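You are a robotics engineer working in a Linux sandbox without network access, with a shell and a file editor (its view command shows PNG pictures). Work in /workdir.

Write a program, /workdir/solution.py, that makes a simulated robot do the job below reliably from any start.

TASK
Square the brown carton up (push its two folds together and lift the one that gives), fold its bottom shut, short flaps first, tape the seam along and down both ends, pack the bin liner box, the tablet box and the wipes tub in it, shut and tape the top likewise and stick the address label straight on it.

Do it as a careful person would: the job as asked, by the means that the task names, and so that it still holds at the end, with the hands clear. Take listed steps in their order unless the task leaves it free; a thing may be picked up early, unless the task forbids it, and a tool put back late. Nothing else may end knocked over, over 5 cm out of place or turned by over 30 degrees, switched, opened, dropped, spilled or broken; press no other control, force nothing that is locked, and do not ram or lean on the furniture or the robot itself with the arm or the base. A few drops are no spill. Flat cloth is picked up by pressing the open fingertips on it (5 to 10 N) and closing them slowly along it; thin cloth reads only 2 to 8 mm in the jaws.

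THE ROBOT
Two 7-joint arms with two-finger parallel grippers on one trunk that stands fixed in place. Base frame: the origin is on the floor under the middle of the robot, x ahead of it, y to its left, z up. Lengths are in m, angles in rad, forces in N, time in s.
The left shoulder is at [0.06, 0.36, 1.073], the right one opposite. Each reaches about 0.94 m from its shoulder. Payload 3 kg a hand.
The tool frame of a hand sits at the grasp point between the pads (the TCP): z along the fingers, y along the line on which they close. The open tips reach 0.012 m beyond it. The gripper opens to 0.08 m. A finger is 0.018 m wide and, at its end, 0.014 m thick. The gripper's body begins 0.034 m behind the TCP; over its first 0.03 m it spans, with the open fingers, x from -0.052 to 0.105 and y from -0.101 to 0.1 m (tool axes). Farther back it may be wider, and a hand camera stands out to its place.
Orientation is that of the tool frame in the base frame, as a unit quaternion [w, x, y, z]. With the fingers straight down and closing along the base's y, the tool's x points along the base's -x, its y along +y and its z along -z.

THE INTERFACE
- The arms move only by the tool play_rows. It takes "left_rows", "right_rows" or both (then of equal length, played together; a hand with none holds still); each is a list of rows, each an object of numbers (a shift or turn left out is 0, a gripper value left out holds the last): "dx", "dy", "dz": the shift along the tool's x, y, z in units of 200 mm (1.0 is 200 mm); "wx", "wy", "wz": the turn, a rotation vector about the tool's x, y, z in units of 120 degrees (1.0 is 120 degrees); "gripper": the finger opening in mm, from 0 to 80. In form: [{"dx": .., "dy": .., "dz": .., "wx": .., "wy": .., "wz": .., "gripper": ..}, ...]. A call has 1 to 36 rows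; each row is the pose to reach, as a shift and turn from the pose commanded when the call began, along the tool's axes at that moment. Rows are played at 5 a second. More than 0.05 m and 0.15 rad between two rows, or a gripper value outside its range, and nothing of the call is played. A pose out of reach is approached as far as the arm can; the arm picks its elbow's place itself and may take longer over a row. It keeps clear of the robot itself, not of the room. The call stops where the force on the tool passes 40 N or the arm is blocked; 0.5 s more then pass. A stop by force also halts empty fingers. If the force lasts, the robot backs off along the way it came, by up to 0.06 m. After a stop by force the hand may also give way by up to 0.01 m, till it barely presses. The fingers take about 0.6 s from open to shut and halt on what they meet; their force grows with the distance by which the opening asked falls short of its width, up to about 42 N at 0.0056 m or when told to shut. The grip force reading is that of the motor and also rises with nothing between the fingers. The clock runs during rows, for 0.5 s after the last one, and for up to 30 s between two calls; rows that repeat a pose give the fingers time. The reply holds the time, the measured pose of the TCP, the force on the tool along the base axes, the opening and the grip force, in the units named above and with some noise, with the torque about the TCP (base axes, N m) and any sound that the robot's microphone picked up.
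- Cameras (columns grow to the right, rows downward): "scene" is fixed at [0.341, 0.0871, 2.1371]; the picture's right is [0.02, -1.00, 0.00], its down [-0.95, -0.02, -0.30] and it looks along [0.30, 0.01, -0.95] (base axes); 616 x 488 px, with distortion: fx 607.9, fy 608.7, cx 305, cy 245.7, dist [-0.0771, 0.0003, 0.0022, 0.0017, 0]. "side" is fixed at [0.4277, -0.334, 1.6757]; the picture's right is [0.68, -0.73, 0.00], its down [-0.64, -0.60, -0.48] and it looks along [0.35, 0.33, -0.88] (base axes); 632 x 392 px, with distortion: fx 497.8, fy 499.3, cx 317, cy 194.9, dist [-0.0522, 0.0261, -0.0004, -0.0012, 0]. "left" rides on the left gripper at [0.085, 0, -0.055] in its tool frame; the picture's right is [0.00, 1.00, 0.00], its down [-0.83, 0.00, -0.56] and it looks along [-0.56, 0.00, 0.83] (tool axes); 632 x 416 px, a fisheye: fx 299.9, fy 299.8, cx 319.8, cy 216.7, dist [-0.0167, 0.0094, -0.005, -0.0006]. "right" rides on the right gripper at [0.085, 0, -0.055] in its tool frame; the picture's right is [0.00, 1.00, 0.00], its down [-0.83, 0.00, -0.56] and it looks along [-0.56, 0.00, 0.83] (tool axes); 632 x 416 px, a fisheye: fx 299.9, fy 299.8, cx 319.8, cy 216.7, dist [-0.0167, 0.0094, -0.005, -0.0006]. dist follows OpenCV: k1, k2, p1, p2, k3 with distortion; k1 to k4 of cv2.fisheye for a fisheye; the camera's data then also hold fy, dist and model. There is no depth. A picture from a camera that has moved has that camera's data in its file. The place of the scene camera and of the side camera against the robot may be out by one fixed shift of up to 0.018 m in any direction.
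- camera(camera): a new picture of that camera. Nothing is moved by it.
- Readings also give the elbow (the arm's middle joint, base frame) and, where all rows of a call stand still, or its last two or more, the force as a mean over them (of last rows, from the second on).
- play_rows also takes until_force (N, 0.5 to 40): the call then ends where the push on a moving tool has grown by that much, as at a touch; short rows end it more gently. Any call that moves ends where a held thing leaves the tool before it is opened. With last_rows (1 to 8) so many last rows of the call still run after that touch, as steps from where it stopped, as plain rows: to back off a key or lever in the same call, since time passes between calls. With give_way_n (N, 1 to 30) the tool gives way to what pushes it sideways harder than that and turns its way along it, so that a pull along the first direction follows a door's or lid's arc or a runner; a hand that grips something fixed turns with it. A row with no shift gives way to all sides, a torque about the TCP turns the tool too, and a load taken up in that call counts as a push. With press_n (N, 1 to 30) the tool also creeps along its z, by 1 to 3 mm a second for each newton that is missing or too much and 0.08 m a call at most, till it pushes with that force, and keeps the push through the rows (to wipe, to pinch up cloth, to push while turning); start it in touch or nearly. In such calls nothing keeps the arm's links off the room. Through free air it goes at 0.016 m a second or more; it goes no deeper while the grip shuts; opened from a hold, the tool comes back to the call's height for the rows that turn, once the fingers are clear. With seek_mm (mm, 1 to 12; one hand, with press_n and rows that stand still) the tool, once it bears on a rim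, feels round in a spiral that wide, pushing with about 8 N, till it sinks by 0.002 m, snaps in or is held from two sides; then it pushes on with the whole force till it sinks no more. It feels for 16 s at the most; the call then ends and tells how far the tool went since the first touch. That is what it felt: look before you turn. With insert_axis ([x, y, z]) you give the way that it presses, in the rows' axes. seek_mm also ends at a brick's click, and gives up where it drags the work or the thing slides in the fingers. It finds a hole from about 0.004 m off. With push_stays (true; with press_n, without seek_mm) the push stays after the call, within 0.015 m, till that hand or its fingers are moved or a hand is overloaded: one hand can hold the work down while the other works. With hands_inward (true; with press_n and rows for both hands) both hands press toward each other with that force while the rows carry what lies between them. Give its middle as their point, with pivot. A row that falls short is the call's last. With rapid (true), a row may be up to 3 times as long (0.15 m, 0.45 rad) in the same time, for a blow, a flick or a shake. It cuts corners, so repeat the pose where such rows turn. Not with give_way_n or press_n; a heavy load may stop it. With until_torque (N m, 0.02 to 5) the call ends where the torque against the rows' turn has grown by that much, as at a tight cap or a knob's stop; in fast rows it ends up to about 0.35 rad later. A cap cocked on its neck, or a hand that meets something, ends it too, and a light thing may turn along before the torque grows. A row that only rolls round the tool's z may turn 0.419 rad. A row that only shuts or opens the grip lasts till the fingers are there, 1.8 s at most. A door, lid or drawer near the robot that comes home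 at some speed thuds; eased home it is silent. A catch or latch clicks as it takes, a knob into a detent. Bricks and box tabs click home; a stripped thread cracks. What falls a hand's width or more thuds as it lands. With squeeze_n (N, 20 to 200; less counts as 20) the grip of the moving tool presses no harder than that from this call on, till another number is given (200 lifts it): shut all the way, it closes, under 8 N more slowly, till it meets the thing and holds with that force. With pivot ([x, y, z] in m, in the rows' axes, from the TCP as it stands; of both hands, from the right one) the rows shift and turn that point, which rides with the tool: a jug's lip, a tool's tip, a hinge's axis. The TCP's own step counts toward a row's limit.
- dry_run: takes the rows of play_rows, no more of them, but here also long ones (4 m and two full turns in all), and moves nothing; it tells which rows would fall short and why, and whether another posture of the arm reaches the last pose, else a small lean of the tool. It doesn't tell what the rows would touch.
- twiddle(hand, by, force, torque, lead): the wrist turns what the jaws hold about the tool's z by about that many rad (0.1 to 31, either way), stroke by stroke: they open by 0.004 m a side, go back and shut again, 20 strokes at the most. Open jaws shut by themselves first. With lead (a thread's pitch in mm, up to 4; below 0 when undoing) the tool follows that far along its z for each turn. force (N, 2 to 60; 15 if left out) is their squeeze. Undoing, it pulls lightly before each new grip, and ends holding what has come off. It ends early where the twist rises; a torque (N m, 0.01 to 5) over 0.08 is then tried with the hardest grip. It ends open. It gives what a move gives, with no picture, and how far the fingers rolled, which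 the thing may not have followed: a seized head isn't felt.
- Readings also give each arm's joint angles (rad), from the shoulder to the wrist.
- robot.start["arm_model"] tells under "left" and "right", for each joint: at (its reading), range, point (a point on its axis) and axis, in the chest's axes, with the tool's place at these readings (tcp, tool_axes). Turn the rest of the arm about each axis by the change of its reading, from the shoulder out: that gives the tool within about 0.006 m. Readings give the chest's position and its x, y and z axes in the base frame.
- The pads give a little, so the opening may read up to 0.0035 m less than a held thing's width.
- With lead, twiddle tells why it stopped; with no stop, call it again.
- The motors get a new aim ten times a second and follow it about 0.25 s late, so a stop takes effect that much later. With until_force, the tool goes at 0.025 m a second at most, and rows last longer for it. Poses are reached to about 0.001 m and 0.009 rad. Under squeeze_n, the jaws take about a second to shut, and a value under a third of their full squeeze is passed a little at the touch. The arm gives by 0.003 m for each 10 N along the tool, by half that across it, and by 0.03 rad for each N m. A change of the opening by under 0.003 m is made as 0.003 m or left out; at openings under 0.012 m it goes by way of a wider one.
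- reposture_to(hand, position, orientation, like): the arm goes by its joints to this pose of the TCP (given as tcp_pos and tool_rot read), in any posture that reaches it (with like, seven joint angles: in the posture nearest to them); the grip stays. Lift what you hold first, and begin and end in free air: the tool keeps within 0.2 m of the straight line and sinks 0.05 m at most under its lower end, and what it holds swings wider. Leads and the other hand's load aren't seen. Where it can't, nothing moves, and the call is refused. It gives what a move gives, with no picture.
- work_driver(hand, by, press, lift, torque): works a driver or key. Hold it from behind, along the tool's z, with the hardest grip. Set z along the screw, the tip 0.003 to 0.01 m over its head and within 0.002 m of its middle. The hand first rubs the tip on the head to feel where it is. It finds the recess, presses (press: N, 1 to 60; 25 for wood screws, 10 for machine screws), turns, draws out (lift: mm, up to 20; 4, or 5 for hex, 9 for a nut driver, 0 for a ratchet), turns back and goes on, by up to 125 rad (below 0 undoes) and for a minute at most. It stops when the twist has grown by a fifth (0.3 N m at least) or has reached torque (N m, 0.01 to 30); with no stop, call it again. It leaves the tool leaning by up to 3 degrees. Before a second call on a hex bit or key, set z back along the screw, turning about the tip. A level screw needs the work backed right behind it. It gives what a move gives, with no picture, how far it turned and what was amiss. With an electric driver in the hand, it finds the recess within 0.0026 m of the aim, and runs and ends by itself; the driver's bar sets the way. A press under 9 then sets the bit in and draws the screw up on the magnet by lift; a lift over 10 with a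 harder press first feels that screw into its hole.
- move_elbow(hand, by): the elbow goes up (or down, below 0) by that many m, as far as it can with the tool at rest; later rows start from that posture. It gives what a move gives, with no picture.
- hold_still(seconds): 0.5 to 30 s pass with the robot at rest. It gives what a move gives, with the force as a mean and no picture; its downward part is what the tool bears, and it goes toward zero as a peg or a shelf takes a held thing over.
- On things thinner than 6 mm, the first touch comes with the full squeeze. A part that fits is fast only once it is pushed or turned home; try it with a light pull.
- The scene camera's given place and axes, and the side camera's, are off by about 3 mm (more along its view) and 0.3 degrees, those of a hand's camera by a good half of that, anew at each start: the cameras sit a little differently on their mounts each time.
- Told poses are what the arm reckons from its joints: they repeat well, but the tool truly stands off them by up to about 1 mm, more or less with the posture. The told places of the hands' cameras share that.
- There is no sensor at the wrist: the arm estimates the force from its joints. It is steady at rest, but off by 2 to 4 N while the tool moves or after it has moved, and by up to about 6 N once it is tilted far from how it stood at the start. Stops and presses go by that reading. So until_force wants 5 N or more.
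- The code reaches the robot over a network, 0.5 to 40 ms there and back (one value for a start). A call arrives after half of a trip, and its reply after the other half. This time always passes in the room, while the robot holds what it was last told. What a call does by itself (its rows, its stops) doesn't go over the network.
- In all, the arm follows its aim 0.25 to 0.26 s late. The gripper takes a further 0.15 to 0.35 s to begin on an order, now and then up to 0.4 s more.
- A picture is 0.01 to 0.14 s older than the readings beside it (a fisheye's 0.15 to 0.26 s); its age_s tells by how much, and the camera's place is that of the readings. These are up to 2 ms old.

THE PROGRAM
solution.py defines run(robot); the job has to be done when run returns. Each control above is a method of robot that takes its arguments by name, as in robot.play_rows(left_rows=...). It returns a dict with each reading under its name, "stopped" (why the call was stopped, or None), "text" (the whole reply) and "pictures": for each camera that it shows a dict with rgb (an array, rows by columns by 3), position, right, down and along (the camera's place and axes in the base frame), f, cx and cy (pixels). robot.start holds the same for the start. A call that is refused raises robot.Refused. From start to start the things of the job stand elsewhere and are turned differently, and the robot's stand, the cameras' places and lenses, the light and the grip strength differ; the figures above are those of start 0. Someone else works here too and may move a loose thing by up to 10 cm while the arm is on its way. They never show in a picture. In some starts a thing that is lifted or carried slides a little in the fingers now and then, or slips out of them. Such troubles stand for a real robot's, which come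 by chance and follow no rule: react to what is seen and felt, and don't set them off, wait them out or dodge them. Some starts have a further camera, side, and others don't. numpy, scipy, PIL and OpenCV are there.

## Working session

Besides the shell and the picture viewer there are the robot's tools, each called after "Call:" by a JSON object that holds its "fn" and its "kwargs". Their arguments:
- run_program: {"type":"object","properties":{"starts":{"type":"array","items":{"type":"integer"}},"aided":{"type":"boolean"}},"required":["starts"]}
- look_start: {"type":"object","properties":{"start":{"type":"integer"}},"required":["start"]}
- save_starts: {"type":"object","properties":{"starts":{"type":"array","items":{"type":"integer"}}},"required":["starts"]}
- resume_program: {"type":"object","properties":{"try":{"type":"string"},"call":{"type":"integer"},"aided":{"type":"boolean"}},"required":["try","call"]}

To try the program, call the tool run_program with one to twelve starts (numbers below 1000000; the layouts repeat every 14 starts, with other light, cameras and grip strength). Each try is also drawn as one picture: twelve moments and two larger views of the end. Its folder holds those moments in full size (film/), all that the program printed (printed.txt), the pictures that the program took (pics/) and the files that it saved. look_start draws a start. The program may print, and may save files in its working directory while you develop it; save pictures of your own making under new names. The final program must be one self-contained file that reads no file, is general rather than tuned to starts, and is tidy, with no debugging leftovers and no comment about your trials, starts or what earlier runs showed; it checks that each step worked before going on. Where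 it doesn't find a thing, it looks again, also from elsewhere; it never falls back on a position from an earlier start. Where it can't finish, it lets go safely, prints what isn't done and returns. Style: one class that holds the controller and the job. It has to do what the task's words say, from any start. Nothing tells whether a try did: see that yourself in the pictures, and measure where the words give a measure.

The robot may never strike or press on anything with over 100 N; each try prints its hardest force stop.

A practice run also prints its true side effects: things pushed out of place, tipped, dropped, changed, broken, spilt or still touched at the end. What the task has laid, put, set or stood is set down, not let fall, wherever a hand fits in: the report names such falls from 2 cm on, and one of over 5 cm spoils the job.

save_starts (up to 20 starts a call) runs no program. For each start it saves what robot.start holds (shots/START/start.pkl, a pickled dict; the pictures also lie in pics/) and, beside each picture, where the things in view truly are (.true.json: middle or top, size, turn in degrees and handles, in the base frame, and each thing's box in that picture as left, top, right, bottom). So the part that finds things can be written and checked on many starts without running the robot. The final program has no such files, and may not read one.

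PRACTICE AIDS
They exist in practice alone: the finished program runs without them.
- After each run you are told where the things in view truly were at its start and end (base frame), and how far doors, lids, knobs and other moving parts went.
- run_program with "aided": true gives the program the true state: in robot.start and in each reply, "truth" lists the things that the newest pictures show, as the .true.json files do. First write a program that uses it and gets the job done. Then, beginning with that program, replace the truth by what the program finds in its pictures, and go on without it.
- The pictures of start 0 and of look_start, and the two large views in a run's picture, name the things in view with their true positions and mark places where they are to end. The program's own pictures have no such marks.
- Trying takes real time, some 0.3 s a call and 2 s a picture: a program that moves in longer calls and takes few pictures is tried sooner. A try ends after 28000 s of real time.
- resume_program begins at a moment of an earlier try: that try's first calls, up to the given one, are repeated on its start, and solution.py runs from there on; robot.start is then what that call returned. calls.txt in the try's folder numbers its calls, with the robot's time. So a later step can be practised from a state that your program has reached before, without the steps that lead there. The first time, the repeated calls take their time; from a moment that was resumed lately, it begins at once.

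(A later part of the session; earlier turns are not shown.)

```bash
cd /workdir; cat dev/p/a_head.py
```

```text
"""Square, tape, pack, shut and label a carton with two arms and their hand cameras.

Lengths are in metres and angles in degrees. A pose is a pair (position, axes) in the base frame.
A place on the table is an array (x, y, yaw, ...).
"""
import itertools

import cv2
import numpy as np
from scipy.spatial.transform import Rotation

LEFT, RIGHT = "left", "right"
SIDE = {LEFT: 1, RIGHT: -1}
X, Y, UP = np.eye(3)
DOWN = np.diag([-1.0, 1.0, -1.0])
TABLE = 0.75
BENCH_X = 0.66

# The carton, measured between its creases.
LENGTH, WIDTH, WALL, FLAP, CARD = 0.22, 0.15, 0.101, 0.076, 0.0035
HALF_LENGTH, HALF_WIDTH, HALF_TUBE = LENGTH / 2 + CARD, WIDTH / 2 + CARD, WALL / 2 + FLAP

# Colours as (hue, tolerance of the hue, least saturation).
COLOURS = {"brown": (32, 12, 0.21), "red": (0, 14, 0.4),
           "green": (135, 30, 0.33), "blue": (215, 22, 0.36), "yellow": (52, 9, 0.42)}
LINER, TABLET, TUB, LABEL, GUN = "bin liner box", "tablet box", "wipes tub", "address label", "tape gun"
SIZES = {LINER: (0.105, 0.045, 0.045), TABLET: (0.075, 0.042, 0.05), TUB: (0.048, 0.048, 0.071),
         LABEL: (0.114, 0.076, 0.075)}
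# How each is packed: left, near, lean of the hand, tilt of the thing, the edge it lands on, depth of the floor.
PACKING = {LINER: (-0.012, 0.053, 24, 27, 0.0225, 0.095), TABLET: (-0.028, -0.013, 28, -7, -0.021, 0.099),
           TUB: (0.039, 0.0, 0, 0, 0.024, 0.099)}
# The tape gun in its own axes (ahead, left, up, from the handle's middle), and how the hand takes it.
ROLLER, GUN_HOLD = np.array([0.235, -0.034, 0.001]), np.array([0.058, 0.001, 0.0])
TONES = {LINER: "green", TABLET: "blue", TUB: "tub", LABEL: "label", GUN: "red"}


def unit(v):
    return np.asarray(v, float) / np.linalg.norm(v)


def sin(degrees):
    return np.sin(np.radians(degrees))


def cos(degrees):
    return np.cos(np.radians(degrees))


def heading(yaw):
    return np.array([cos(yaw), sin(yaw), 0.0])


def wrap(degrees, period=360):
    return (degrees + period / 2) % period - period / 2


def spot(place, z=TABLE):
    return np.array([place[0], place[1], z])


def turn(axis, degrees):
    return Rotation.from_rotvec(np.asarray(axis) * np.radians(degrees)).as_matrix()


def facing(z, x):
    """Axes with the given z and with x as near to the given one as it can be."""
    z = unit(z)
    x = unit(x - z * np.dot(x, z))
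    return np.column_stack([x, np.cross(z, x), z])


def shifted(pose, by):
    return pose[0] + by, pose[1]


def split(hand, axes):
    """Axes as a lean from straight down and a twist within the range of that hand's wrist."""
    _, _, z, w = Rotation.from_matrix(axes @ DOWN).as_quat()
    twist = SIDE[hand] * (110 - (110 - SIDE[hand] * np.degrees(2 * np.arctan2(z, w))) % 360)
    lean = Rotation.from_matrix(axes @ DOWN @ turn(UP, -twist)).as_rotvec(degrees=True)
    return np.array([lean[0], lean[1], twist])


def join(angles):
    return Rotation.from_rotvec([angles[0], angles[1], 0], degrees=True).as_matrix() @ turn(UP, angles[2]) @ DOWN


def block(centre, *edges):
    """The corners of the solid that these three edges span."""
    return centre + np.array(list(itertools.product((-0.5, 0.5), repeat=3))) @ np.array(edges)


def drum(foot, radius, height):
    ring = foot + radius * np.array([heading(a) for a in range(0, 360, 12)])
    return np.vstack([ring, ring + UP * height])


def thing_shape(name, place):
    """The convex solids that show the colour of a thing."""
    ahead, left = heading(place[2]), heading(place[2] + 90)
    if name == GUN:
        return [block(spot(place, 0.779) + ahead * 0.005, ahead * 0.13, left * 0.022, UP * 0.03),
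                drum(spot(place, 0.808) + ahead * 0.126 + left * 0.025, 0.035, 0.001)]
    length, width, height = SIZES[name]
    if name == TUB:
        return [np.vstack([drum(spot(place), 0.022, 0), drum(spot(place, TABLE + height - 0.01), width / 2, 0.01)])]
    if name == LABEL:
        return [block(spot(place, TABLE + height), ahead * length, left * width, UP * 0.0004)]
    return [block(spot(place, TABLE + height / 2), ahead * length, left * width, UP * height)]


def handle_shape(hold, pose):
    """The gun's handle in a hand; hold is where the hand is along and above it, its pitch, and two sideways errors."""
    axes = pose[1] @ DOWN @ turn(Y, -hold[2]) @ turn(UP, hold[4])
    middle = pose[0] + axes @ (0.005 - hold[0], hold[3], -hold[1])
    sizes = ((0.124, 0.022, 0.021), (0.124, 0.016, 0.029), (0.13, 0.016, 0.021))
    return [np.vstack([block(middle, *(axes * size).T) for size in sizes])]


def tube_shape(place):
    """The lying carton; place holds its middle, the way to the fold that gives and how far it is opened."""
    across, axis = heading(place[2]), heading(place[2] + 90)
    rise, face = across * cos(place[3]) + UP * sin(place[3]), across * sin(place[3]) - UP * cos(place[3])
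    middle = spot(place, TABLE + CARD) + UP * WIDTH / 2 * sin(place[3])
    solids = []
    for side in (1, -1):
        for way, span, out, offset, reach in ((across, LENGTH, UP, rise * WIDTH, HALF_TUBE),
                                              (rise, WIDTH, face, across * LENGTH, HALF_TUBE - 0.004)):
            centre = middle + side * (offset + out * CARD) / 2
            solids += [block(centre, way * span, axis * WALL, out * CARD),
                       block(centre, way * (span - 0.006), axis * 2 * reach, out * CARD)]
    return solids


def carton_shape(place, top):
    """The standing carton; place holds its middle, yaw and shear and how far four flaps are folded in."""
    ahead, left = heading(place[2]), heading(place[2] + 90 + place[3])
    solids = [block(spot(place, (TABLE + top) / 2), ahead * 2 * HALF_LENGTH, left * 2 * HALF_WIDTH, UP * (top - TABLE))]
    flaps = [(left, WIDTH, ahead * 0.214, 0), (-left, WIDTH, ahead * 0.214, 0),
             (ahead, LENGTH, left * 0.144, 0.004), (-ahead, LENGTH, left * 0.144, 0.004)]
    for (out, span, crease, sunk), angle in zip(flaps, place[4:]):
        leaf, face = UP * cos(angle) - out * sin(angle), UP * sin(angle) + out * cos(angle)
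        hinge = spot(place, top - sunk) + out * (span + CARD) / 2
        solids.append(block(hinge + leaf * FLAP / 2, crease, leaf * FLAP, face * CARD))
    return solids


def rays(picture, pixels):
    """Directions in the base frame that these pixels of a fisheye picture look along."""
    offset = (np.asarray(pixels, float) - (picture["cx"], picture["cy"])) / (picture["f"], picture["fy"])
    radius = angle = np.hypot(*offset.T) + 1e-9
    for _ in range(5):
        angle = radius / np.polyval([*picture["dist"][::-1], 1], angle ** 2)
    local = np.column_stack([offset * (np.sin(angle) / radius)[:, None], np.cos(angle)])
    return local @ picture["axes"]


def pixels_of(picture, points):
    local = (points - picture["position"]) @ picture["axes"].T
    radius = np.hypot(*local[:, :2].T) + 1e-9
    angle = np.arctan2(radius, local[:, 2])
    scale = angle * np.polyval([*picture["dist"][::-1], 1], angle ** 2) / radius
    return local[:, :2] * scale[:, None] * (picture["f"], picture["fy"]) + (picture["cx"], picture["cy"])


def ground(picture, pixels, z):
    """Where these pixels meet the level plane at height z."""
    direction = rays(picture, pixels)
    return picture["position"] + direction * ((z - picture["position"][2]) / np.minimum(direction[:, 2:], -1e-6))


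def develop(picture):
    """Add white-balanced colours to a picture, and the part that the hand itself doesn't hide."""
    rgb = cv2.GaussianBlur(picture["rgb"].astype(np.float32), (0, 0), 0.7) + 1
    level = rgb.mean(2, keepdims=True)
    grey = (level[..., 0] > 0.7 * np.percentile(level, 60)) & (np.abs(rgb / level - 1).max(2) < 0.15)
    rows, columns = np.indices(grey.shape)
    below, aside = rows - picture["cy"], np.abs(columns - picture["cx"])
    free = (np.hypot(below, aside) < 300) & (below < 170) & ((below < 62) | (aside < 88)) & (rows > 1)
    hsv = cv2.cvtColor(rgb / np.median(rgb[grey], 0), cv2.COLOR_RGB2HSV)
    axes = np.array([picture["right"], picture["down"], picture["along"]])
    return {**picture, "axes": axes, "hsv": hsv, "free": free}


def remounted(picture, mount):
    """The picture with its camera turned and shifted on its mount."""
    return {**picture, "position": picture["position"] + mount[3:] @ picture["axes"],
            "axes": Rotation.from_rotvec(mount[:3], degrees=True).as_matrix() @ picture["axes"]}


def filled(mask, least=30):
    """The convex hulls of the larger patches of a mask."""
    result = np.zeros(mask.shape, np.uint8)
    for contour in cv2.findContours(mask.astype(np.uint8), cv2.RETR_EXTERNAL, cv2.CHAIN_APPROX_SIMPLE)[0]:
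        if cv2.contourArea(contour) > least:
            cv2.fillConvexPoly(result, cv2.convexHull(contour), 1)
    return result > 0


def paint(picture, colour):
    """The mask of a colour; a label is what is white on the dark feeder."""
    hue, saturation, value = cv2.split(picture["hsv"])
    if colour == "label":
        rows, columns = np.nonzero(picture["free"] & (value < 0.45) & (saturation < 0.55))
        over = on_table(ground(picture, np.column_stack([columns, rows]), TABLE))
        dark = np.zeros(hue.shape, bool)
        dark[rows[over], columns[over]] = True
        return filled(dark, 1200) & (value > 0.8) & (saturation < 0.15)
    if colour == "tub":
        side = filled(paint(picture, "yellow"))
        distance = cv2.distanceTransform(np.uint8(~side), cv2.DIST_L2, 3)
        around = (distance <= distance.min() + 90) & (saturation < 0.12) & (value > 0.55)
        lid = np.uint8((saturation < 0.15) & (value > 1.17 * np.median(value[around]))) if around.any() else 0
        lid = cv2.morphologyEx(np.uint8(side | lid), cv2.MORPH_OPEN, np.ones((5, 5)))
        return cv2.morphologyEx(lid, cv2.MORPH_CLOSE, np.ones((7, 7))) > 0
    middle, tolerance, least = COLOURS[colour]
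    least += 0.28 * np.maximum(0.9 - value, 0) * (colour == "brown")
    return (np.abs(wrap(hue - middle)) < tolerance) & (saturation > least) & (value > 0.16)


def sample(picture, points):
    """Hue, saturation and value where these points show."""
    pixels = np.float32(pixels_of(picture, np.array(points)))
    return cv2.remap(picture["hsv"], pixels[None], None, cv2.INTER_LINEAR)[0].T


def on_table(points):
    return (points[..., 0] > 0.52) & (points[..., 0] < 1.25) & (points[..., 1] > -0.75) & (points[..., 1] < 0.56)


def patches(picture, mask, z):
    """The middles of the largest patches of a mask that lie over the table, if they are at height z."""
    _, _, stats, middles = cv2.connectedComponentsWithStats((mask & picture["free"]).astype(np.uint8))
    order = [i for i in np.argsort(-stats[:, cv2.CC_STAT_AREA]) if i and stats[i, cv2.CC_STAT_AREA] > 60]
    points = ground(picture, middles[order].reshape(-1, 2), z)
    return points[on_table(points)][:2]


def miss(picture, directions, solids):
    """By how many pixels each direction misses the solids; below zero inside their outline."""
    least = np.ones(len(directions))
    for corners in solids:
        seen = corners - picture["position"]
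        local = seen @ facing(seen.mean(0), picture["axes"][0])
        ring = seen[cv2.convexHull((local[:, :2] / local[:, 2:]).astype(np.float32), returnPoints=False)[:, 0]]
        normals = np.cross(ring, np.roll(ring, 1, 0))
        normals /= np.linalg.norm(normals, axis=1, keepdims=True) + 1e-12
        least = np.minimum(least, (directions @ normals.T).max(1))
    return least * picture["f"]


def match(pictures, masks, shape, guesses, spread, reach=25):
    """Fit the outline of shape(place, picture) to the masks. Gives the best place and its score, up to 1."""
    views = []
    for picture, mask in zip(pictures, masks):
        contours = cv2.findContours(mask.astype(np.uint8), cv2.RETR_EXTERNAL, cv2.CHAIN_APPROX_NONE)[0]
        contours = [c for c in contours if len(c) > 24]
        solid = cv2.drawContours(np.zeros(mask.shape, np.uint8), contours, -1, 1, cv2.FILLED)
        edge = np.vstack([np.zeros((0, 2), int)] + [c[::2, 0] for c in contours])
        grid = np.argwhere(picture["free"][::3, ::3])[:, ::-1] * 3
        views.append((picture, rays(picture, edge[picture["free"][edge[:, 1], edge[:, 0]]]),
                      rays(picture, grid), solid[grid[:, 1], grid[:, 0]]))

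    def errors(place, margin, near):
        return np.concatenate([miss(p, edge, shape(place, p)) for p, edge in near]) + 0.5 + 0.3 * margin

    def refine(guess):
        near = [(p, edge[np.abs(miss(p, edge, shape(guess, p))) < 60]) for p, edge, _, _ in views]
        change, nudges = np.zeros(len(guess) + 1), np.eye(len(guess) + 1)
        for scale in np.geomspace(reach, 1.2, 16):
            error, *nudged = [errors(guess + c[:-1] * spread, c[-1], near) for c in (change, *(change + 0.01 * nudges))]
            slopes = (np.array(nudged) - error) / 0.01
            weighted = slopes * 0.1 / (1 + (error / scale) ** 2) ** 2
            change -= np.linalg.solve(weighted @ slopes.T + nudges, weighted @ error + change)
        return guess + change[:-1] * spread

    def score(place):
        gaps = np.concatenate([miss(p, grid, shape(place, p)) for p, _, grid, _ in views])
        shown = np.concatenate([view[3] for view in views])
        inner, outer = shown[(gaps < -1.5) & (gaps > -8)], shown[(gaps > 1.5) & (gaps < 8)]
        return inner.mean() - outer.mean() if min(len(inner), len(outer)) > 15 else 0.0

    best = (None, 0.0)
    for guess in np.array(guesses, float):
        place = refine(guess)
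        best = max(best, (place, score(place)), key=lambda result: result[1])
        if best[1] > 0.93:
            break
    return best


def lattice(*limits):
    return np.array(list(itertools.product(*(np.linspace(a, b, int((b - a) / 0.012) + 2) for a, b in limits))))


BODY = np.vstack([lattice((-0.021, 0.021), (-0.101, 0.101), (-0.05, -0.034)),
                  lattice((-0.03, 0.03), (-0.101, 0.101), (-0.105, -0.055)),
                  lattice((-0.052, -0.028), (-0.016, 0.016), (-0.078, -0.045)),
                  lattice((0.07, 0.105), (-0.012, 0.012), (-0.08, -0.048)),
                  *(drum(-UP * z, 0.046, -0.02) for z in (0.11, 0.15, 0.19))])
FINGER = np.vstack([lattice((-0.009, 0.009), (0, 0.014), (-0.01, 0.012)),
                    lattice((-0.009, 0.009), (0, 0.026), (-0.034, -0.016))])


def hand_points(pose, opening):
    finger = FINGER + Y * opening / 2
    return pose[0] + np.vstack([BODY, finger, finger * (1, -1, 1)]) @ pose[1].T


def footprints(name, place):
    """Upright boxes (middle, yaw, half length, half width, height) that hold a thing."""
    if name == GUN:
        parts = [(0.005, 0, 0.066, 0.012, 0.045), (0.126, 0.025, 0.05, 0.05, 0.06), (0.2, -0.01, 0.05, 0.04, 0.06)]
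    elif name == LABEL:
        parts = [(0.015, 0, 0.073, 0.06, 0.078)]
    else:
        parts = [(0, 0, SIZES[name][0] / 2, SIZES[name][1] / 2, SIZES[name][2])]
    return [(spot(place) + heading(place[2]) * u + heading(place[2] + 90) * v, place[2], *rest) for u, v, *rest in parts]


def room(points, boxes):
    """The least distance of the points from the boxes; below zero if one is inside."""
    least = 1.0
    for middle, yaw, half_length, half_width, height in boxes:
        local = (points - middle) @ turn(UP, yaw)
        beyond = np.column_stack([np.abs(local[:, :2]), local[:, 2]]) - (half_length, half_width, height)
        least = min(least, (np.linalg.norm(np.maximum(beyond, 0), axis=1) + np.minimum(beyond.max(1), 0)).min())
    return least


def stretch(hand, pose):
    """How far the wrist is from the shoulder in this pose; the arm is straight at 0.72."""
    wrist = pose[0] - 0.21 * pose[1][:, 2] - (0.06, 0.36 * SIDE[hand], 1.073)
    local = wrist @ pose[1]
    return np.hypot(np.hypot(*local[:2]) - 0.088, local[2])


def leaning(out, degrees, camera=1):
    """Axes of a hand that leans towards out, with its camera on that side or, at -1, on the other."""
    return facing(-UP * cos(degrees) - out * sin(degrees), camera * (out * cos(degrees) - UP * sin(degrees)))


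def held_at(point, axes, part):
    """The pose that brings a part of the hand, given in the tool's axes, to a point."""
    return point - axes @ part, axes


def touching(point, normal, axes):
    """The pose that sets the foremost corners of the shut fingertips on a point of a face."""
    corners = np.array([(x, y, 0.012) for x in (-0.009, 0.009) for y in (-0.014, 0.014)])
    depth = corners @ axes.T @ normal
    return held_at(point, axes, corners[depth < depth.min() + 1e-4].mean(0))


def backstop_pose(fold, across, lean, height=None):
    """The open fingertips stand against the fold of the lying carton that doesn't give."""
    height = 0.002 + 0.018 * sin(lean) if height is None else height
    return held_at(fold + UP * height, leaning(-across, lean, -1), (0.009, 0, 0.012))


def hook_pose(fold, across, angle, inset=0.0):
    """One open finger hooks the fold that gives, with the carton opened by this angle."""
    ahead = np.cross(UP, across) * -np.sign(across[1])
    lean, radius = np.interp(angle, (6, 25), (18, 26)), WIDTH - inset
    along, back = ahead * sin(lean) - UP * cos(lean), -ahead * cos(lean) - UP * sin(lean)
    x, outward = back * cos(28) - across * sin(28), across * cos(28) + back * sin(28)
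    reach = LENGTH + radius * cos(angle) + CARD * sin(angle) * (angle < 90)
    height = radius * sin(angle) + np.interp(angle, (15, 40), (0.01, 0.007)) - 0.08 * sin(28) * sin(lean)
    return fold + across * reach + UP * height - x * 0.009 - outward * 0.04 - along * 0.012, facing(along, x)


def clasp_poses(middle, axis, half_span, pitch, lean):
    """The fingertips of both hands face each other along the axis, pitched about it."""
    return {hand: held_at(middle + axis * side * half_span, turn(axis, pitch) @ leaning(axis * side, lean), (-0.009, 0, 0.012))
            for hand, side in SIDE.items()}


def grasp_pose(name, place, grip):
    """A grip is (twist against the thing, lean, sideways tilt, shift along the thing, depth below its top)."""
    twist, lean, tilt, shift, depth = grip
    along = heading(place[2] + twist)
    return spot(place, TABLE + SIZES[name][2] - depth) + along * shift, turn(along, tilt) @ leaning(along, lean, -1)


def grip_width(name, grip):
    return SIZES[name][0 if grip[0] % 180 == 90 else 1]


def label_pose(tips, ahead, pitch):
    return held_at(tips, facing(ahead * cos(pitch) - UP * sin(pitch), np.cross(UP, ahead)), (0, 0, 0.012))


def tries(trouble, count=3):
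    """Count attempts; a loop over them that isn't left early ends in this trouble."""
    yield from range(count)
    raise RuntimeError(trouble)
```

```bash
cd /workdir; cat dev/p/b_ctl.py dev/p/c_goods.py
```

```text
class CartonPacker:
    """The controller of both arms and the job that they do."""

    def __init__(self, robot):
        self.robot = robot
        self.state = dict(robot.start)
        self.aim = {hand: self.pose(hand) for hand in SIDE}
        self.mounts = {hand: np.zeros(6) for hand in SIDE}
        self.places = {}
        self.carton = np.array([0.68, -0.04, -90, 2])
        self.top = TABLE + 0.01
        self.bench = None
        self.hold = GUN_HOLD
        self.put_down = None

    # The arms

    def pose(self, hand):
        w, x, y, z = self.state[hand + "_tool_rot"]
        return np.array(self.state[hand + "_tcp_pos"]), Rotation.from_quat([x, y, z, w]).as_matrix()

    def force(self, hand):
        return np.array(self.state[hand + "_force"])

    def opening(self, hand):
        return self.state[hand + "_gripper_width"]

    def in_step(self, paths, step, swing):
        """Cut the hands' paths into rows such that the hands pass their n-th poses together."""
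        count = max(map(len, paths.values()))
        ways = {hand: np.array([np.r_[position, split(hand, axes)]
                                for position, axes in [self.aim[hand], *path] + path[-1:] * (count - len(path))])
                for hand, path in paths.items()}
        legs = np.diff(list(ways.values()), axis=1)
        needed = np.maximum(np.linalg.norm(legs[..., :3], axis=2) / step,
                            (np.linalg.norm(legs[..., 3:5], axis=2) + np.abs(legs[..., 5])) / swing)
        stages = np.concatenate([np.linspace(i, i + 1, int(n) + 2)[1:] for i, n in enumerate(needed.max(0))])
        rows = {hand: np.column_stack([np.interp(stages, range(count + 1), c) for c in way.T]) for hand, way in ways.items()}
        return {hand: [(row[:3], join(row[3:])) for row in rows[hand]] for hand in paths}

    def row(self, hand, pose, grip):
        position, axes = self.aim[hand]
        numbers = np.r_[axes.T @ (pose[0] - position) / 0.2,
                        Rotation.from_matrix(axes.T @ pose[1]).as_rotvec(degrees=True) / 120]
        row = dict(zip(("dx", "dy", "dz", "wx", "wy", "wz"), numbers.tolist()))
        return row if grip is None else {**row, "gripper": float(np.clip(grip * 1000, 0, 80))}

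    def play(self, paths, grips=None, step=0.045, swing=8.0, **options):
        """Lead the hands through their lists of poses. Tells whether a touch that was asked for ended it."""
        poses = self.in_step(paths, step, swing)
        for first in range(0, max(map(len, poses.values())), 36):
            part = {hand: poses[hand][first:first + 36] for hand in poses}
            rows = {hand + "_rows": [self.row(hand, pose, (grips or {}).get(hand)) for pose in part[hand]] for hand in part}
            self.state.update(self.robot.play_rows(**rows, **options))
            stopped = self.state["stopped"]
            strayed = stopped or "press_n" in options or "out of reach" in self.state["text"]
            self.aim.update({hand: self.pose(hand) if strayed else part[hand][-1] for hand in part})
            if stopped and "until_force" in options:
                return True
            if stopped:
                raise RuntimeError(f"the arm was stopped: {stopped}")
        return False

    def play_both(self, moments, **options):
        return self.play({hand: [moment[hand] for moment in moments] for hand in moments[0]}, **options)

    def nudge(self, hand, by, **options):
        return self.play({hand: [shifted(self.aim[hand], by)]}, **options)

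    def jaws(self, hand, opening, **options):
        self.play({hand: [self.aim[hand]]}, {hand: opening}, **options)
        return self.opening(hand)

    def release(self, hand, opening):
        self.put_down = None
        self.jaws(hand, opening, squeeze_n=200)

    def wait(self, seconds):
        self.state.update(self.robot.hold_still(seconds=seconds))

    def settle(self, paths, grips=None, **options):
        """Go through poses in free air, come to rest, and reckon further moves from where the hands then are."""
        count = max(map(len, paths.values())) + 2
        self.play({hand: path + path[-1:] * (count - len(path)) for hand, path in paths.items()}, grips, **options)
        self.aim.update({hand: self.pose(hand) for hand in paths})
        if any(np.linalg.norm(self.aim[hand][0] - path[-1][0]) > 0.015 for hand, path in paths.items()):
            raise RuntimeError("a pose is out of reach")

    def travel(self, goals, grips=None, over=None):
        """Go up, across and down; by default high enough to pass the carton."""
        over = over or max(self.top + FLAP + 0.06, 0.93)
        lifted = lambda pose: (spot(pose[0], max(pose[0][2], over)), pose[1])
        self.settle({hand: [lifted(self.aim[hand]), lifted(goal), goal] for hand, goal in goals.items()}, grips)

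    # Looking

    def picture(self, hand):
        picture = develop(self.robot.camera(camera=hand)["pictures"][hand])
        return {**remounted(picture, self.mounts[hand]), "hand": hand}

    def pictures_from(self, goals):
        self.travel(goals, {hand: 0.08 for hand in goals})
        return [self.picture(hand) for hand in goals]

    def side_views(self, z, ahead=0.0):
        return {hand: (spot(self.carton, z) + Y * side * 0.17 + X * ahead, leaning(Y * side, 15)) for hand, side in SIDE.items()}

    def match_carton(self, pictures, shape, guesses, spread):
        """Fit the carton where it is thought to be, else wherever its colour shows."""
        masks = [paint(picture, "brown") for picture in pictures]
        best = match(pictures, masks, shape, guesses, np.array(spread, float))
        middles = [point for p, m in zip(pictures, masks) for point in patches(p, m, (TABLE + self.top) / 2)[:1]]
        if best[1] > 0.8 or not middles:
            return best
        others = [np.r_[np.mean(middles, 0)[:2], guesses[0][2] + yaw, guesses[0][3:]] for yaw in (0, 25, -25, 55, -55, 90)]
        return max(best, match(pictures, masks, shape, others, np.array(spread, float)), key=lambda result: result[1])

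    def find_carton(self, shape, guesses, spread):
        for rise, ahead in ((0.16, 0), (0.18, 0.04), (0.23, -0.05)):
            pictures = self.pictures_from(self.side_views(max(self.top, 0.84) + rise, ahead))
            place, score = self.match_carton(pictures, shape, guesses, spread)
            if score > 0.72:
                self.carton = place
                return pictures
        raise RuntimeError("the carton isn't found as it should be")

    def find_tube(self, *angles):
        """Find the lying carton, opened by about one of these angles."""
        guesses = [np.r_[self.carton[:3], angle] for angle in angles]
        pictures = self.find_carton(lambda place, _: tube_shape(place), guesses, (0.05, 0.05, 20, 0.3 if angles == (2,) else 15))
        self.top = TABLE + 2 * CARD + WIDTH * sin(self.carton[3])
        return pictures

    def find_standing(self, long_flaps, short_flaps):
        """Find the standing carton, with each flap folded in by about one of these angles."""
        guesses = [np.r_[self.carton[:4], angles] for angles in itertools.product(long_flaps, long_flaps, short_flaps, short_flaps)]
        doubts = [0.1 if flaps == (90,) else 8 for flaps in (long_flaps, long_flaps, short_flaps, short_flaps)]
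        return self.find_carton(lambda place, _: carton_shape(place, self.top), guesses, (0.05, 0.05, 20, 3, *doubts))

    def spot_thing(self, name, picture):
        """Look for a loose thing in one picture and note its place. Tells whether it is there."""
        mask = paint(picture, TONES[name])
        guesses = [self.places[name]] if name in self.places else []
        if name == GUN:
            guesses += [np.r_[(point - heading(yaw) * ahead)[:2], yaw] for point in patches(picture, mask, 0.8)
                        for yaw in (0, 45, -45) for ahead in (0, 0.126)]
        elif name == TUB:
            guesses += [np.r_[point[:2], 0] for point in patches(picture, paint(picture, "yellow"), 0.79)]
        else:
            z = TABLE + SIZES[name][2] * (1 if name == LABEL else 0.6)
            guesses += [np.r_[point[:2], yaw] for point in patches(picture, mask, z) for yaw in (0, 45, -45, 90)]
        place, score = match([picture], [mask], lambda place, _: thing_shape(name, place), guesses, np.array([0.03, 0.03, 30]))
        if score > 0.65:
            self.places[name] = np.r_[place[:2], wrap(place[2], 360 if name == GUN else 180)]
        return score > 0.65

    def survey(self, hand, names):
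        """Find loose things on that hand's side of the table, from one place after another."""
        for x, y, z in ((0.6, 0.32, 1.1), (0.7, 0.42, 1.05), (0.66, 0.18, 1.07), (0.54, 0.3, 1.0)):
            if names:
                picture, = self.pictures_from({hand: (np.array([x, y * SIDE[hand], z]), leaning(-X, 8))})
                names = [name for name in names if not self.spot_thing(name, picture)]
        if names:
            raise RuntimeError("not found: " + ", ".join(names))

    def calibrate(self, pictures):
        """Learn how the cameras sit on their mounts from several views of the flat carton."""
        def shape(numbers, picture):
            true = remounted(picture, numbers[4:10] if picture["hand"] == LEFT else numbers[10:])
            return [picture["position"] + (corners - true["position"]) @ true["axes"].T @ picture["axes"]
                    for corners in tube_shape(numbers)]

        numbers, score = match(pictures, [paint(picture, "brown") for picture in pictures], shape,
                               [np.r_[self.carton, np.zeros(12)]],
                               np.array([0.01, 0.01, 3, 0.3] + ([0.2] * 3 + [0.002] * 3) * 2), reach=6)
        if score > 0.85:
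            self.carton = numbers[:4]
            self.mounts = {LEFT: numbers[4:10], RIGHT: numbers[10:]}
        return score > 0.85

    def slot_shade(self, pictures, yaw):
        """How bright the carton is where the slots between its flaps are if the fold towards yaw gives."""
        line = spot(self.carton, TABLE + 0.01) + np.outer(np.r_[-0.115:-0.06:8j, 0.06:0.115:8j], heading(yaw + 90))
        shades = []
        for picture in pictures:
            values = [sample(picture, line - heading(yaw) * offset)[2].mean() for offset in np.arange(0.028, 0.043, 0.001)]
            shades.append(min(values) / max(*values, 1e-3))
        return np.mean(shades)

    def find_everything(self):
        for _ in range(3):
            pictures = self.find_tube(2)
            pictures += self.pictures_from({hand: (spot(self.carton, 1.09) + Y * side * 0.16 - X * 0.08, DOWN)
                                            for hand, side in SIDE.items()})
            pictures += self.pictures_from(self.side_views(0.9))
            if self.calibrate(pictures):
                break
        self.carton[2] = wrap(min(self.carton[2], self.carton[2] + 180, key=lambda yaw: self.slot_shade(pictures[:4], yaw)))
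        self.survey(LEFT, [LINER, TABLET, TUB, LABEL])
        self.survey(RIGHT, [GUN])

    # The goods

    def obstacles(self, but):
        boxes = [box for name, place in self.places.items() if name != but for box in footprints(name, place)]
        if self.top < TABLE + 0.05:
            return boxes + [(spot(self.carton), self.carton[2], (LENGTH + WIDTH) / 2, HALF_TUBE, 0.012)]
        return boxes + [(spot(self.carton), self.carton[2], HALF_LENGTH, 0.135, self.top + FLAP - TABLE)]

    def merit(self, name, place, grip):
        """How well the left hand can take a thing at that place with that grip; below zero if it can't."""
        pose = grasp_pose(name, place, grip)
        wrist = pose[0] - 0.21 * pose[1][:, 2]
        roll = split(LEFT, pose[1])[2] - np.degrees(np.arctan2(wrist[1] - 0.36, wrist[0] - 0.06))
        reach = max(stretch(LEFT, shifted(pose, UP * rise)) for rise in (0, 0.2))
        if not -200 < roll < 110 or reach > 0.717:
            return -1.0
        width = grip_width(name, grip)
        points = hand_points(pose, min(width + 0.024, 0.08))
        space = min(room(points, self.obstacles(name)), points[:, 2].min() - TABLE, 0.015) - 0.004
        doubt = 30 * max(reach - 0.685, 0) + abs(grip[2]) / 8 + grip[1] / 100 + 30 * abs(grip[3]) + 8 * (width > 0.07)
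        return space / (1 + doubt)

    def packing_grips(self, name):
        return [(twist, PACKING[name][2], 0, 0, 0.007) for twist in range(0, 360, 30 if name == TUB else 180)]

    def moving_grips(self, name):
        twists = range(0, 360, {TUB: 30, TABLET: 90, LINER: 180}[name])
        shifts = (0, -0.02, 0.02) if name == LINER else (0,)
        return list(itertools.product(twists, (0, 15, 30, 40, 50), (0, -12, 12), shifts, (0.005, -0.002)))

    def best_grip(self, name, place, grips):
        merit, grip = max((self.merit(name, place, grip), grip) for grip in grips)
        return grip if merit > 0 else None

    def pick(self, name, grips):
        """Take a thing with the best of these grips and lift it. Gives that grip, or None if none is free."""
        for _ in tries(f"the {name} can't be picked up", 5):
            place = self.places[name]
            grip = self.best_grip(name, place, grips)
            if grip is None:
                return None
            pose, width = grasp_pose(name, place, grip), grip_width(name, grip)
            picture, = self.pictures_from({LEFT: shifted(pose, UP * 0.07)})
            if not self.spot_thing(name, picture):
                self.survey(LEFT, [name])
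                continue
            if name == TUB:
                self.places[name][2] = place[2]
            self.places[name][2] = place[2] + wrap(self.places[name][2] - place[2], 180)
            if np.linalg.norm((self.places[name] - place) * (1, 1, 0.001)) > 0.012:
                continue
            pose = grasp_pose(name, self.places[name], grip)
            self.play({LEFT: [shifted(pose, UP * 0.045)] * 4}, {LEFT: width + 0.024})
            blocked = self.play({LEFT: [pose]}, step=0.01, until_force=9)
            if not blocked and abs(self.jaws(LEFT, 0, squeeze_n=25) - width) < 0.006:
                self.put_down = lambda: self.set_down(name, self.places[name], grip)
                self.nudge(LEFT, UP * 0.03, step=0.01)
                self.nudge(LEFT, UP * 0.1, step=0.03)
                return grip
            self.jaws(LEFT, width + 0.024)
            self.nudge(LEFT, UP * 0.08, step=0.02)

    def free_place(self, name, grip):
        """The roomiest place clear of the bench from which the thing can be packed."""
        boxes, best = self.obstacles(name), (0.0, self.places[name])
        enough = min(0.002, 0.8 * self.merit(name, self.places[name], grip))
        for place in itertools.product(np.arange(0.6, 0.81, 0.03), np.arange(self.bench + 0.32, 0.45, 0.03), range(0, 360, 30)):
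            outline = lattice(*((-size / 2, size / 2) for size in SIZES[name][:2]), (0, 0)) @ turn(UP, -place[2])
            space = min(room(outline + spot(place), boxes), 0.06) - 0.015
            worth = space / (1 + np.linalg.norm((place - self.places[name])[:2]) + abs(wrap(place[2] - self.places[name][2])) / 500)
            if worth > best[0] and self.merit(name, place, grip) > enough:
                if max(self.merit(name, place, other) for other in self.packing_grips(name)) > 0.006:
                    best = (worth, np.array(place))
        return best[1]

    def set_down(self, name, place, grip):
        pose = grasp_pose(name, place, grip)
        self.travel({LEFT: shifted(pose, UP * 0.04)})
        self.play({LEFT: [shifted(pose, -UP * 0.003)]}, step=0.003, until_force=6)
        self.release(LEFT, grip_width(name, grip) + 0.024)
        self.nudge(LEFT, UP * 0.08, step=0.02)
        self.places[name] = place

    def move_aside(self, name):
        grip = self.pick(name, self.moving_grips(name))
        if grip is None:
            raise RuntimeError(f"there is no room to take the {name}")
        self.set_down(name, self.free_place(name, grip), grip)

    def packing_pose(self, name, share, rise):
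        """The pose with the thing this high over its place, and this share of the way from the carton's middle."""
        left, near, lean, tilt, edge, floor = PACKING[name]
        tilted = turn(self.left, tilt * share)
        position = self.on(left, near * share - edge, rise - floor) + tilted @ (self.near * edge + UP * (SIZES[name][2] - 0.007))
        return position, tilted @ leaning(self.left, lean, -1)

    def is_packed(self, name):
        """Look into the carton for a thing, lying below the rim."""
        picture, = self.pictures_from({LEFT: self.packing_pose(TABLET, 0, 0.23)})
        rows, columns = np.nonzero(paint(picture, "yellow" if name == TUB else TONES[name]) & picture["free"])
        seen = (ground(picture, np.column_stack([columns, rows]), self.top) - spot(self.carton)) @ turn(UP, self.carton[2])
        return np.sum((np.abs(seen[:, 0]) < LENGTH / 2) & (np.abs(seen[:, 1]) < WIDTH / 2)) > 80

    def pack(self, name):
        for _ in tries(f"the {name} can't be taken as the carton needs it"):
            grip = self.pick(name, self.packing_grips(name))
            if grip is not None:
                break
            self.move_aside(name)
        above, final = self.packing_pose(name, 0, 0.2), self.packing_pose(name, 1, 0)
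        self.travel({LEFT: shifted(above, self.left * 0.25)})
        self.settle({LEFT: [above]})
        way = [(0, 0.06), *((share, 0.06 - 0.052 * share) for share in np.linspace(0, 1, 9)[1:])]
        if not self.play({LEFT: [self.packing_pose(name, *stage) for stage in way]}, step=0.01, until_force=10):
            self.play({LEFT: [final]}, step=0.003, until_force=6)
        if self.aim[LEFT][0][2] > final[0][2] + 0.025:
            raise RuntimeError(f"the {name} doesn't go into the carton")
        self.release(LEFT, grip_width(name, grip) + 0.012)
        way = [(1, 0.025), *((share, 0.09 - 0.065 * share) for share in np.linspace(1, 0, 7)[1:]), (0, 0.21)]
        self.play({LEFT: [self.packing_pose(name, *stage) for stage in way]}, step=0.03)

    def pack_goods(self):
        self.travel({RIGHT: (np.array([0.6, -0.42, 1.05]), DOWN)})
        for name in (LINER, TABLET, TUB):
            for _ in tries(f"the {name} isn't in the carton"):
                if name not in self.places or self.is_packed(name):
                    break
                self.nudge(LEFT, self.left * 0.25)
                self.pack(name)
            self.places.pop(name, None)
        self.nudge(LEFT, self.left * 0.25)
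        self.find_standing((-42,), (0,))
```

```bash
cd /workdir; cat dev/p/d_square.py dev/p/z_run.py
```

```text
    # Squaring and turning the carton

    def clear_bench(self):
        """Choose where to work, clear of the tape gun, and move the goods that are in the way there."""
        across = -Y * np.sign(sin(-self.carton[2]))
        middle = spot((BENCH_X, 0))
        fold = middle - across * (LENGTH + WIDTH) / 2
        poses = [backstop_pose(fold - across * 0.008, across, 2), backstop_pose(fold + across * 0.065, across, 58, 0.0238),
                 hook_pose(fold + across * 0.008, across, 2), hook_pose(fold + across * 0.08, across, 20),
                 *clasp_poses(middle + UP * 0.052, Y, HALF_WIDTH + 0.025, -35, 46).values()]
        swept = np.vstack([hand_points(pose, 0.08) for pose in poses]
                          + [middle + lattice((-HALF_TUBE, HALF_TUBE), (-0.185, 0.185), (0, 0))])

        def lack(name, y):
            return max(0.012 - room(swept + Y * y, footprints(name, self.places[name])), 0)

        def cost(y):
            return 1000 * lack(GUN, y) + sum(lack(name, y) > 0 for name in PACKING) + 25 * abs(y + 0.06)

        self.bench = min(np.arange(-0.11, 0.001, 0.005), key=cost)
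        for name in (TUB, TABLET, LINER):
            if lack(name, self.bench) > 0:
                self.move_aside(name)

    def drag_to_bench(self):
        """Slide the flat carton under the fingertips of one hand till it lies straight at the bench."""
        for attempt in tries("the flat carton can't be slid into place", 6):
            self.find_tube(2)
            offset, twist = spot((BENCH_X - 0.005, self.bench)) - spot(self.carton), wrap(90 - self.carton[2], 180)
            if np.linalg.norm(offset) < 0.006 + 0.001 * attempt and abs(twist) < 2 + 0.5 * attempt:
                return
            twist += np.clip(twist, -2, 2) * (np.linalg.norm(offset) < 0.02)
            hand, other = (LEFT, RIGHT) if self.carton[1] + offset[1] / 2 > -0.02 else (RIGHT, LEFT)
            axes = turn(UP, -twist) @ DOWN
            lever = turn(UP, -twist) @ (-0.03, 0.05 * SIDE[hand], 0)
            start = spot(self.carton, TABLE + 0.034) + lever
            self.travel({hand: (start, axes), other: shifted(self.aim[other], Y * SIDE[other] * 0.12)})
            self.nudge(hand, -UP * 0.02, step=0.003, until_force=6)
            start = spot(start, self.aim[hand][0][2])
            way = [(start + offset * t + turn(UP, twist * t) @ lever - lever, turn(UP, twist * t) @ axes) for t in (0.35, 0.7, 1.07)]
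            self.play({hand: way}, step=0.012, swing=4, press_n=5)
            self.nudge(hand, UP * 0.06)

    def lift_fold(self, back, hook, fold, across, start):
        """Push the two folds together, raise the one that gives and carry the carton a little way with it."""
        def both(stop_at, hook_at, angle):
            return {back: backstop_pose(fold + across * stop_at, across, np.interp(angle, (24, 72), (2, 46))),
                    hook: hook_pose(fold + across * hook_at, across, angle)}

        self.travel({hand: shifted(pose, UP * 0.02) for hand, pose in both(-0.008, 0.008, start).items()}, {back: 0.04, hook: 0.08})
        self.play_both([both(-0.008, 0.008, start)], step=0.01)
        rest, closed, wanted = self.force(hook) - self.force(back), 0.0, np.interp(start, (6, 18, 30), (28, 6, 1))
        for _ in tries("the folds can't be pushed together", 8):
            self.play_both([both(closed, -closed, start)] * 2)
            push = (self.force(hook) - self.force(back) - rest) @ across / 2
            if push > wanted:
                break
            closed += np.clip((wanted + 3 - push) * 0.0005, 0.001, 0.008)

        def stroke(angle, shift):
            inward = closed + 0.0005 * (min(np.interp(angle, (6, 18, 30), (push, 9, 2)), push) - push)
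            return both(shift + inward, shift - inward, angle)

        carry = (spot((0, self.bench)) - spot((0, fold[1]))) @ across - 0.105
        self.play_both([stroke(angle, carry * np.interp(angle, (34, 64), (0, 1))) for angle in np.r_[3, 4.5, 6:74:2] if angle > start])
        self.play_both([stroke(angle, carry) for angle in range(70, 22, -4)] + [both(carry - 0.006, carry + 0.002, 20)])
        return fold + across * carry

    def push_over(self, back, hook, fold, across, start):
        """Bend the walls well past square and hold them there, so that they spring back to square."""
        def both(angle):
            reach = min(((height - CARD) * cos(angle) - CARD) / sin(angle) + behind for height, behind in ((0.0085, 0.0095), (0.0238, 0)))
            return {back: backstop_pose(fold + across * (0.001 + reach), across, 58, 0.0238),
                    hook: hook_pose(fold, across, angle, np.interp(angle, (20, 60, 86, 100, 120), (0, 0.001, 0.009, 0.008, 0.001)))}

        self.settle({back: [backstop_pose(fold - across * 0.015, across, 2), backstop_pose(fold - across * 0.012, across, 58, 0.0238)]},
                    step=0.01, swing=7)
        self.play_both([both(start)], step=0.008)
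        self.play_both([both(angle) for angle in np.arange(start, 87, 3)])
        self.play({back: [shifted(self.aim[back], UP * up - across * out) for up, out in ((0.005, 0.02), (0.16, 0.04))]}, step=0.035)
        self.play({hook: [both(angle)[hook] for angle in np.linspace(90, 134, 12)]})
        self.wait(25)
        self.play({hook: [hook_pose(fold, across, angle) for angle in np.linspace(130, 100, 10)]
                   + [hook_pose(fold + across * 0.01 * i, across, 100, -0.003 * i) for i in range(1, 8)]})

    def square(self):
        for _ in tries("the carton doesn't stay square", 4):
            self.find_tube(90, 2, 20, 45, 70)
            if abs(self.carton[3] - 90) < 8:
                return
            if self.carton[3] < 6:
                self.drag_to_bench()
            across, angle = heading(self.carton[2]), self.carton[3]
            back, hook = (LEFT, RIGHT) if across[1] < 0 else (RIGHT, LEFT)
            fold = spot(self.carton) - across * (LENGTH + WIDTH * cos(angle)) / 2
            if angle < 30:
                fold, angle = self.lift_fold(back, hook, fold, across, angle), 20
            else:
                self.travel({back: backstop_pose(fold - across * 0.015, across, 2),
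                             hook: hook_pose(fold + across * 0.012, across, angle)}, {back: 0.04, hook: 0.08})
            self.push_over(back, hook, fold, across, min(angle, 84))
            self.carton[:2], self.top = (fold + across * LENGTH / 2)[:2], TABLE + WIDTH + 2 * CARD

    def roll(self, yaw, half_span, lean, half, grip, way, goal):
        """Take the carton between both hands and roll it a quarter turn, away from the robot if way is 1.

        The hands face each other along yaw. half holds half the carton's depth and height before the roll,
        grip where the hands take it: ahead of its middle and above the table.
        """
        def clasp(share, gap, rise=0.0, pitch=None):
            axis = heading(yaw + (90 - yaw) * share)
            middle = spot(self.carton[:2] + (goal - self.carton[:2]) * share, TABLE + rise + half @ (sin(90 * share), cos(90 * share)))
            middle += turn(axis, way * 90 * share) @ (np.cross(axis, UP) * grip[0] + UP * (grip[1] - half[1]))
            return clasp_poses(middle, axis, half_span + gap, 10 + way * (90 * share - 45) if pitch is None else pitch, lean)

        half, goal = np.array(half), np.array(goal)
        if self.aim[LEFT][0][2] > self.top + 0.1:
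            self.travel(clasp(0, 0.025), {LEFT: 0.05, RIGHT: 0.05}, over=self.top + 0.12)
        else:
            self.settle({hand: [clasp(0, 0.025, pitch=pitch)[hand] for pitch in range(-35, 56, 15)] for hand in SIDE}, step=0.025)
        rest = self.force(LEFT) - self.force(RIGHT)
        self.play_both([clasp(0, -0.005)], step=0.008)
        if (self.force(LEFT) - self.force(RIGHT) - rest) @ heading(yaw) / 2 < 4:
            raise RuntimeError("the carton isn't between the hands")
        self.play_both([clasp(0, -0.005, 0.01)] + [clasp(share, -0.005, 0.02) for share in np.linspace(0, 1, 17)])
        self.play_both([clasp(1, -0.005, 0.001)], step=0.006)
        self.play_both([clasp(1, 0.025)], step=0.008)
        self.carton[:2] = goal

    def swing_to_bench(self):
        """Carry the open carton by a long flap till it stands at the bench with its seam pointing ahead."""
        def pinch(place, rise):
            return spot(place, self.top + 0.066 + rise) - heading(place[2] + 90) * (WIDTH + CARD) / 2, turn(UP, place[2]) @ DOWN

        goal = np.array([BENCH_X, self.bench, 0])
        for _ in tries("the carton can't be set straight", 4):
            self.find_standing((0,), (0,))
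            start = np.r_[self.carton[:2], wrap(self.carton[2] + 45, 180) - 45]
            if np.linalg.norm((start - goal)[:2]) < 0.012 and abs(start[2]) < 4:
                self.carton[2] = start[2]
                return
            self.travel({RIGHT: pinch(start, 0.05), LEFT: shifted(self.aim[LEFT], Y * 0.15)}, {RIGHT: 0.04})
            self.play({RIGHT: [pinch(start, 0)]}, step=0.02)
            if self.jaws(RIGHT, 0) > 0.0005:
                self.play({RIGHT: [pinch(start + (goal - start) * share, 0.02) for share in np.linspace(0, 1, 16)]}, step=0.01)
                self.play({RIGHT: [pinch(goal, 0)]}, step=0.005)
                self.carton[:3] = goal
            self.jaws(RIGHT, 0.03)

    def stand_bottom_up(self):
        way = -np.sign(sin(self.carton[2]))
        self.roll(wrap(self.carton[2] - 90, 180) + 90, HALF_LENGTH, 42, (HALF_TUBE, HALF_WIDTH), (0, 0.11), way, (BENCH_X - 0.012, self.bench))
        self.carton, self.top = np.r_[self.carton[:2], -90, 0], TABLE + WALL + FLAP - 0.0005

    def stand_upright(self):
        half, goal = (self.top - TABLE + CARD / 2) / 2, (BENCH_X, self.bench)
        self.roll(self.carton[2] + 90, HALF_WIDTH, 46, (HALF_LENGTH, half), (0, 0.125), -1, goal)
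        self.roll(90, HALF_WIDTH, 46, (half, HALF_LENGTH), (-0.021, HALF_LENGTH), -1, goal)
        self.carton, self.top = np.r_[goal, 0, -self.carton[3]], TABLE + WALL + 0.0015

    # The job

    def steps(self):
        return [("finding the things", self.find_everything),
                ("making room", self.clear_bench),
                ("squaring the carton", self.square),
                ("standing it bottom up", self.stand_bottom_up),
                ("setting it straight", self.swing_to_bench),
                ("opening the long bottom flaps", self.spread_long_flaps),
                ("folding the short bottom flaps", self.fold_short_flaps),
                ("folding the long bottom flaps", self.fold_long_flaps),
                ("taping the bottom", lambda: self.tape(0.055)),
                ("turning the carton upright", self.stand_upright),
                ("setting it straight again", self.swing_to_bench),
                ("opening the long top flaps", self.spread_long_flaps),
                ("packing the goods", self.pack_goods),
                ("folding the short top flaps", self.fold_short_flaps),
                ("folding the long top flaps", self.fold_long_flaps),
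                ("taping the top", lambda: self.tape(0.047)),
                ("sticking the label on", self.stick_label)]

    def let_go(self):
        """Put down what is still held, open the hands and draw them back."""
        self.aim = {hand: self.pose(hand) for hand in SIDE}
        holder = RIGHT if self.put_down == self.put_gun_back else LEFT
        moves = [self.put_down] if self.put_down and self.opening(holder) > 0.01 else []
        for hand in SIDE:
            moves.append(lambda hand=hand: self.release(hand, self.opening(hand) + 0.016))
        moves.append(lambda: self.play({hand: [shifted(pose, -pose[1][:, 2] * 0.05)] for hand, pose in self.aim.items()}, step=0.01))
        moves.append(lambda: self.play({hand: [(spot(position, max(position[2], 1.08)), axes)] for hand, (position, axes) in self.aim.items()}))
        for move in moves:
            self.attempt(move)

    def attempt(self, action):
        """Gives what went wrong, or None."""
        try:
            action()
        except (RuntimeError, self.robot.Refused) as trouble:
            return trouble
        return None

    def work(self):
        steps = self.steps()
        for index, (_, step) in enumerate(steps):
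            for _ in range(3):
                trouble = self.attempt(step)
                if trouble is None:
                    break
                self.let_go()
            else:
                print(f"Given up because {trouble}. Not done: " + "; ".join(name for name, _ in steps[index:]))
                return
        print("The carton is packed, taped and labelled.")


def run(robot):
    CartonPacker(robot).work()
```

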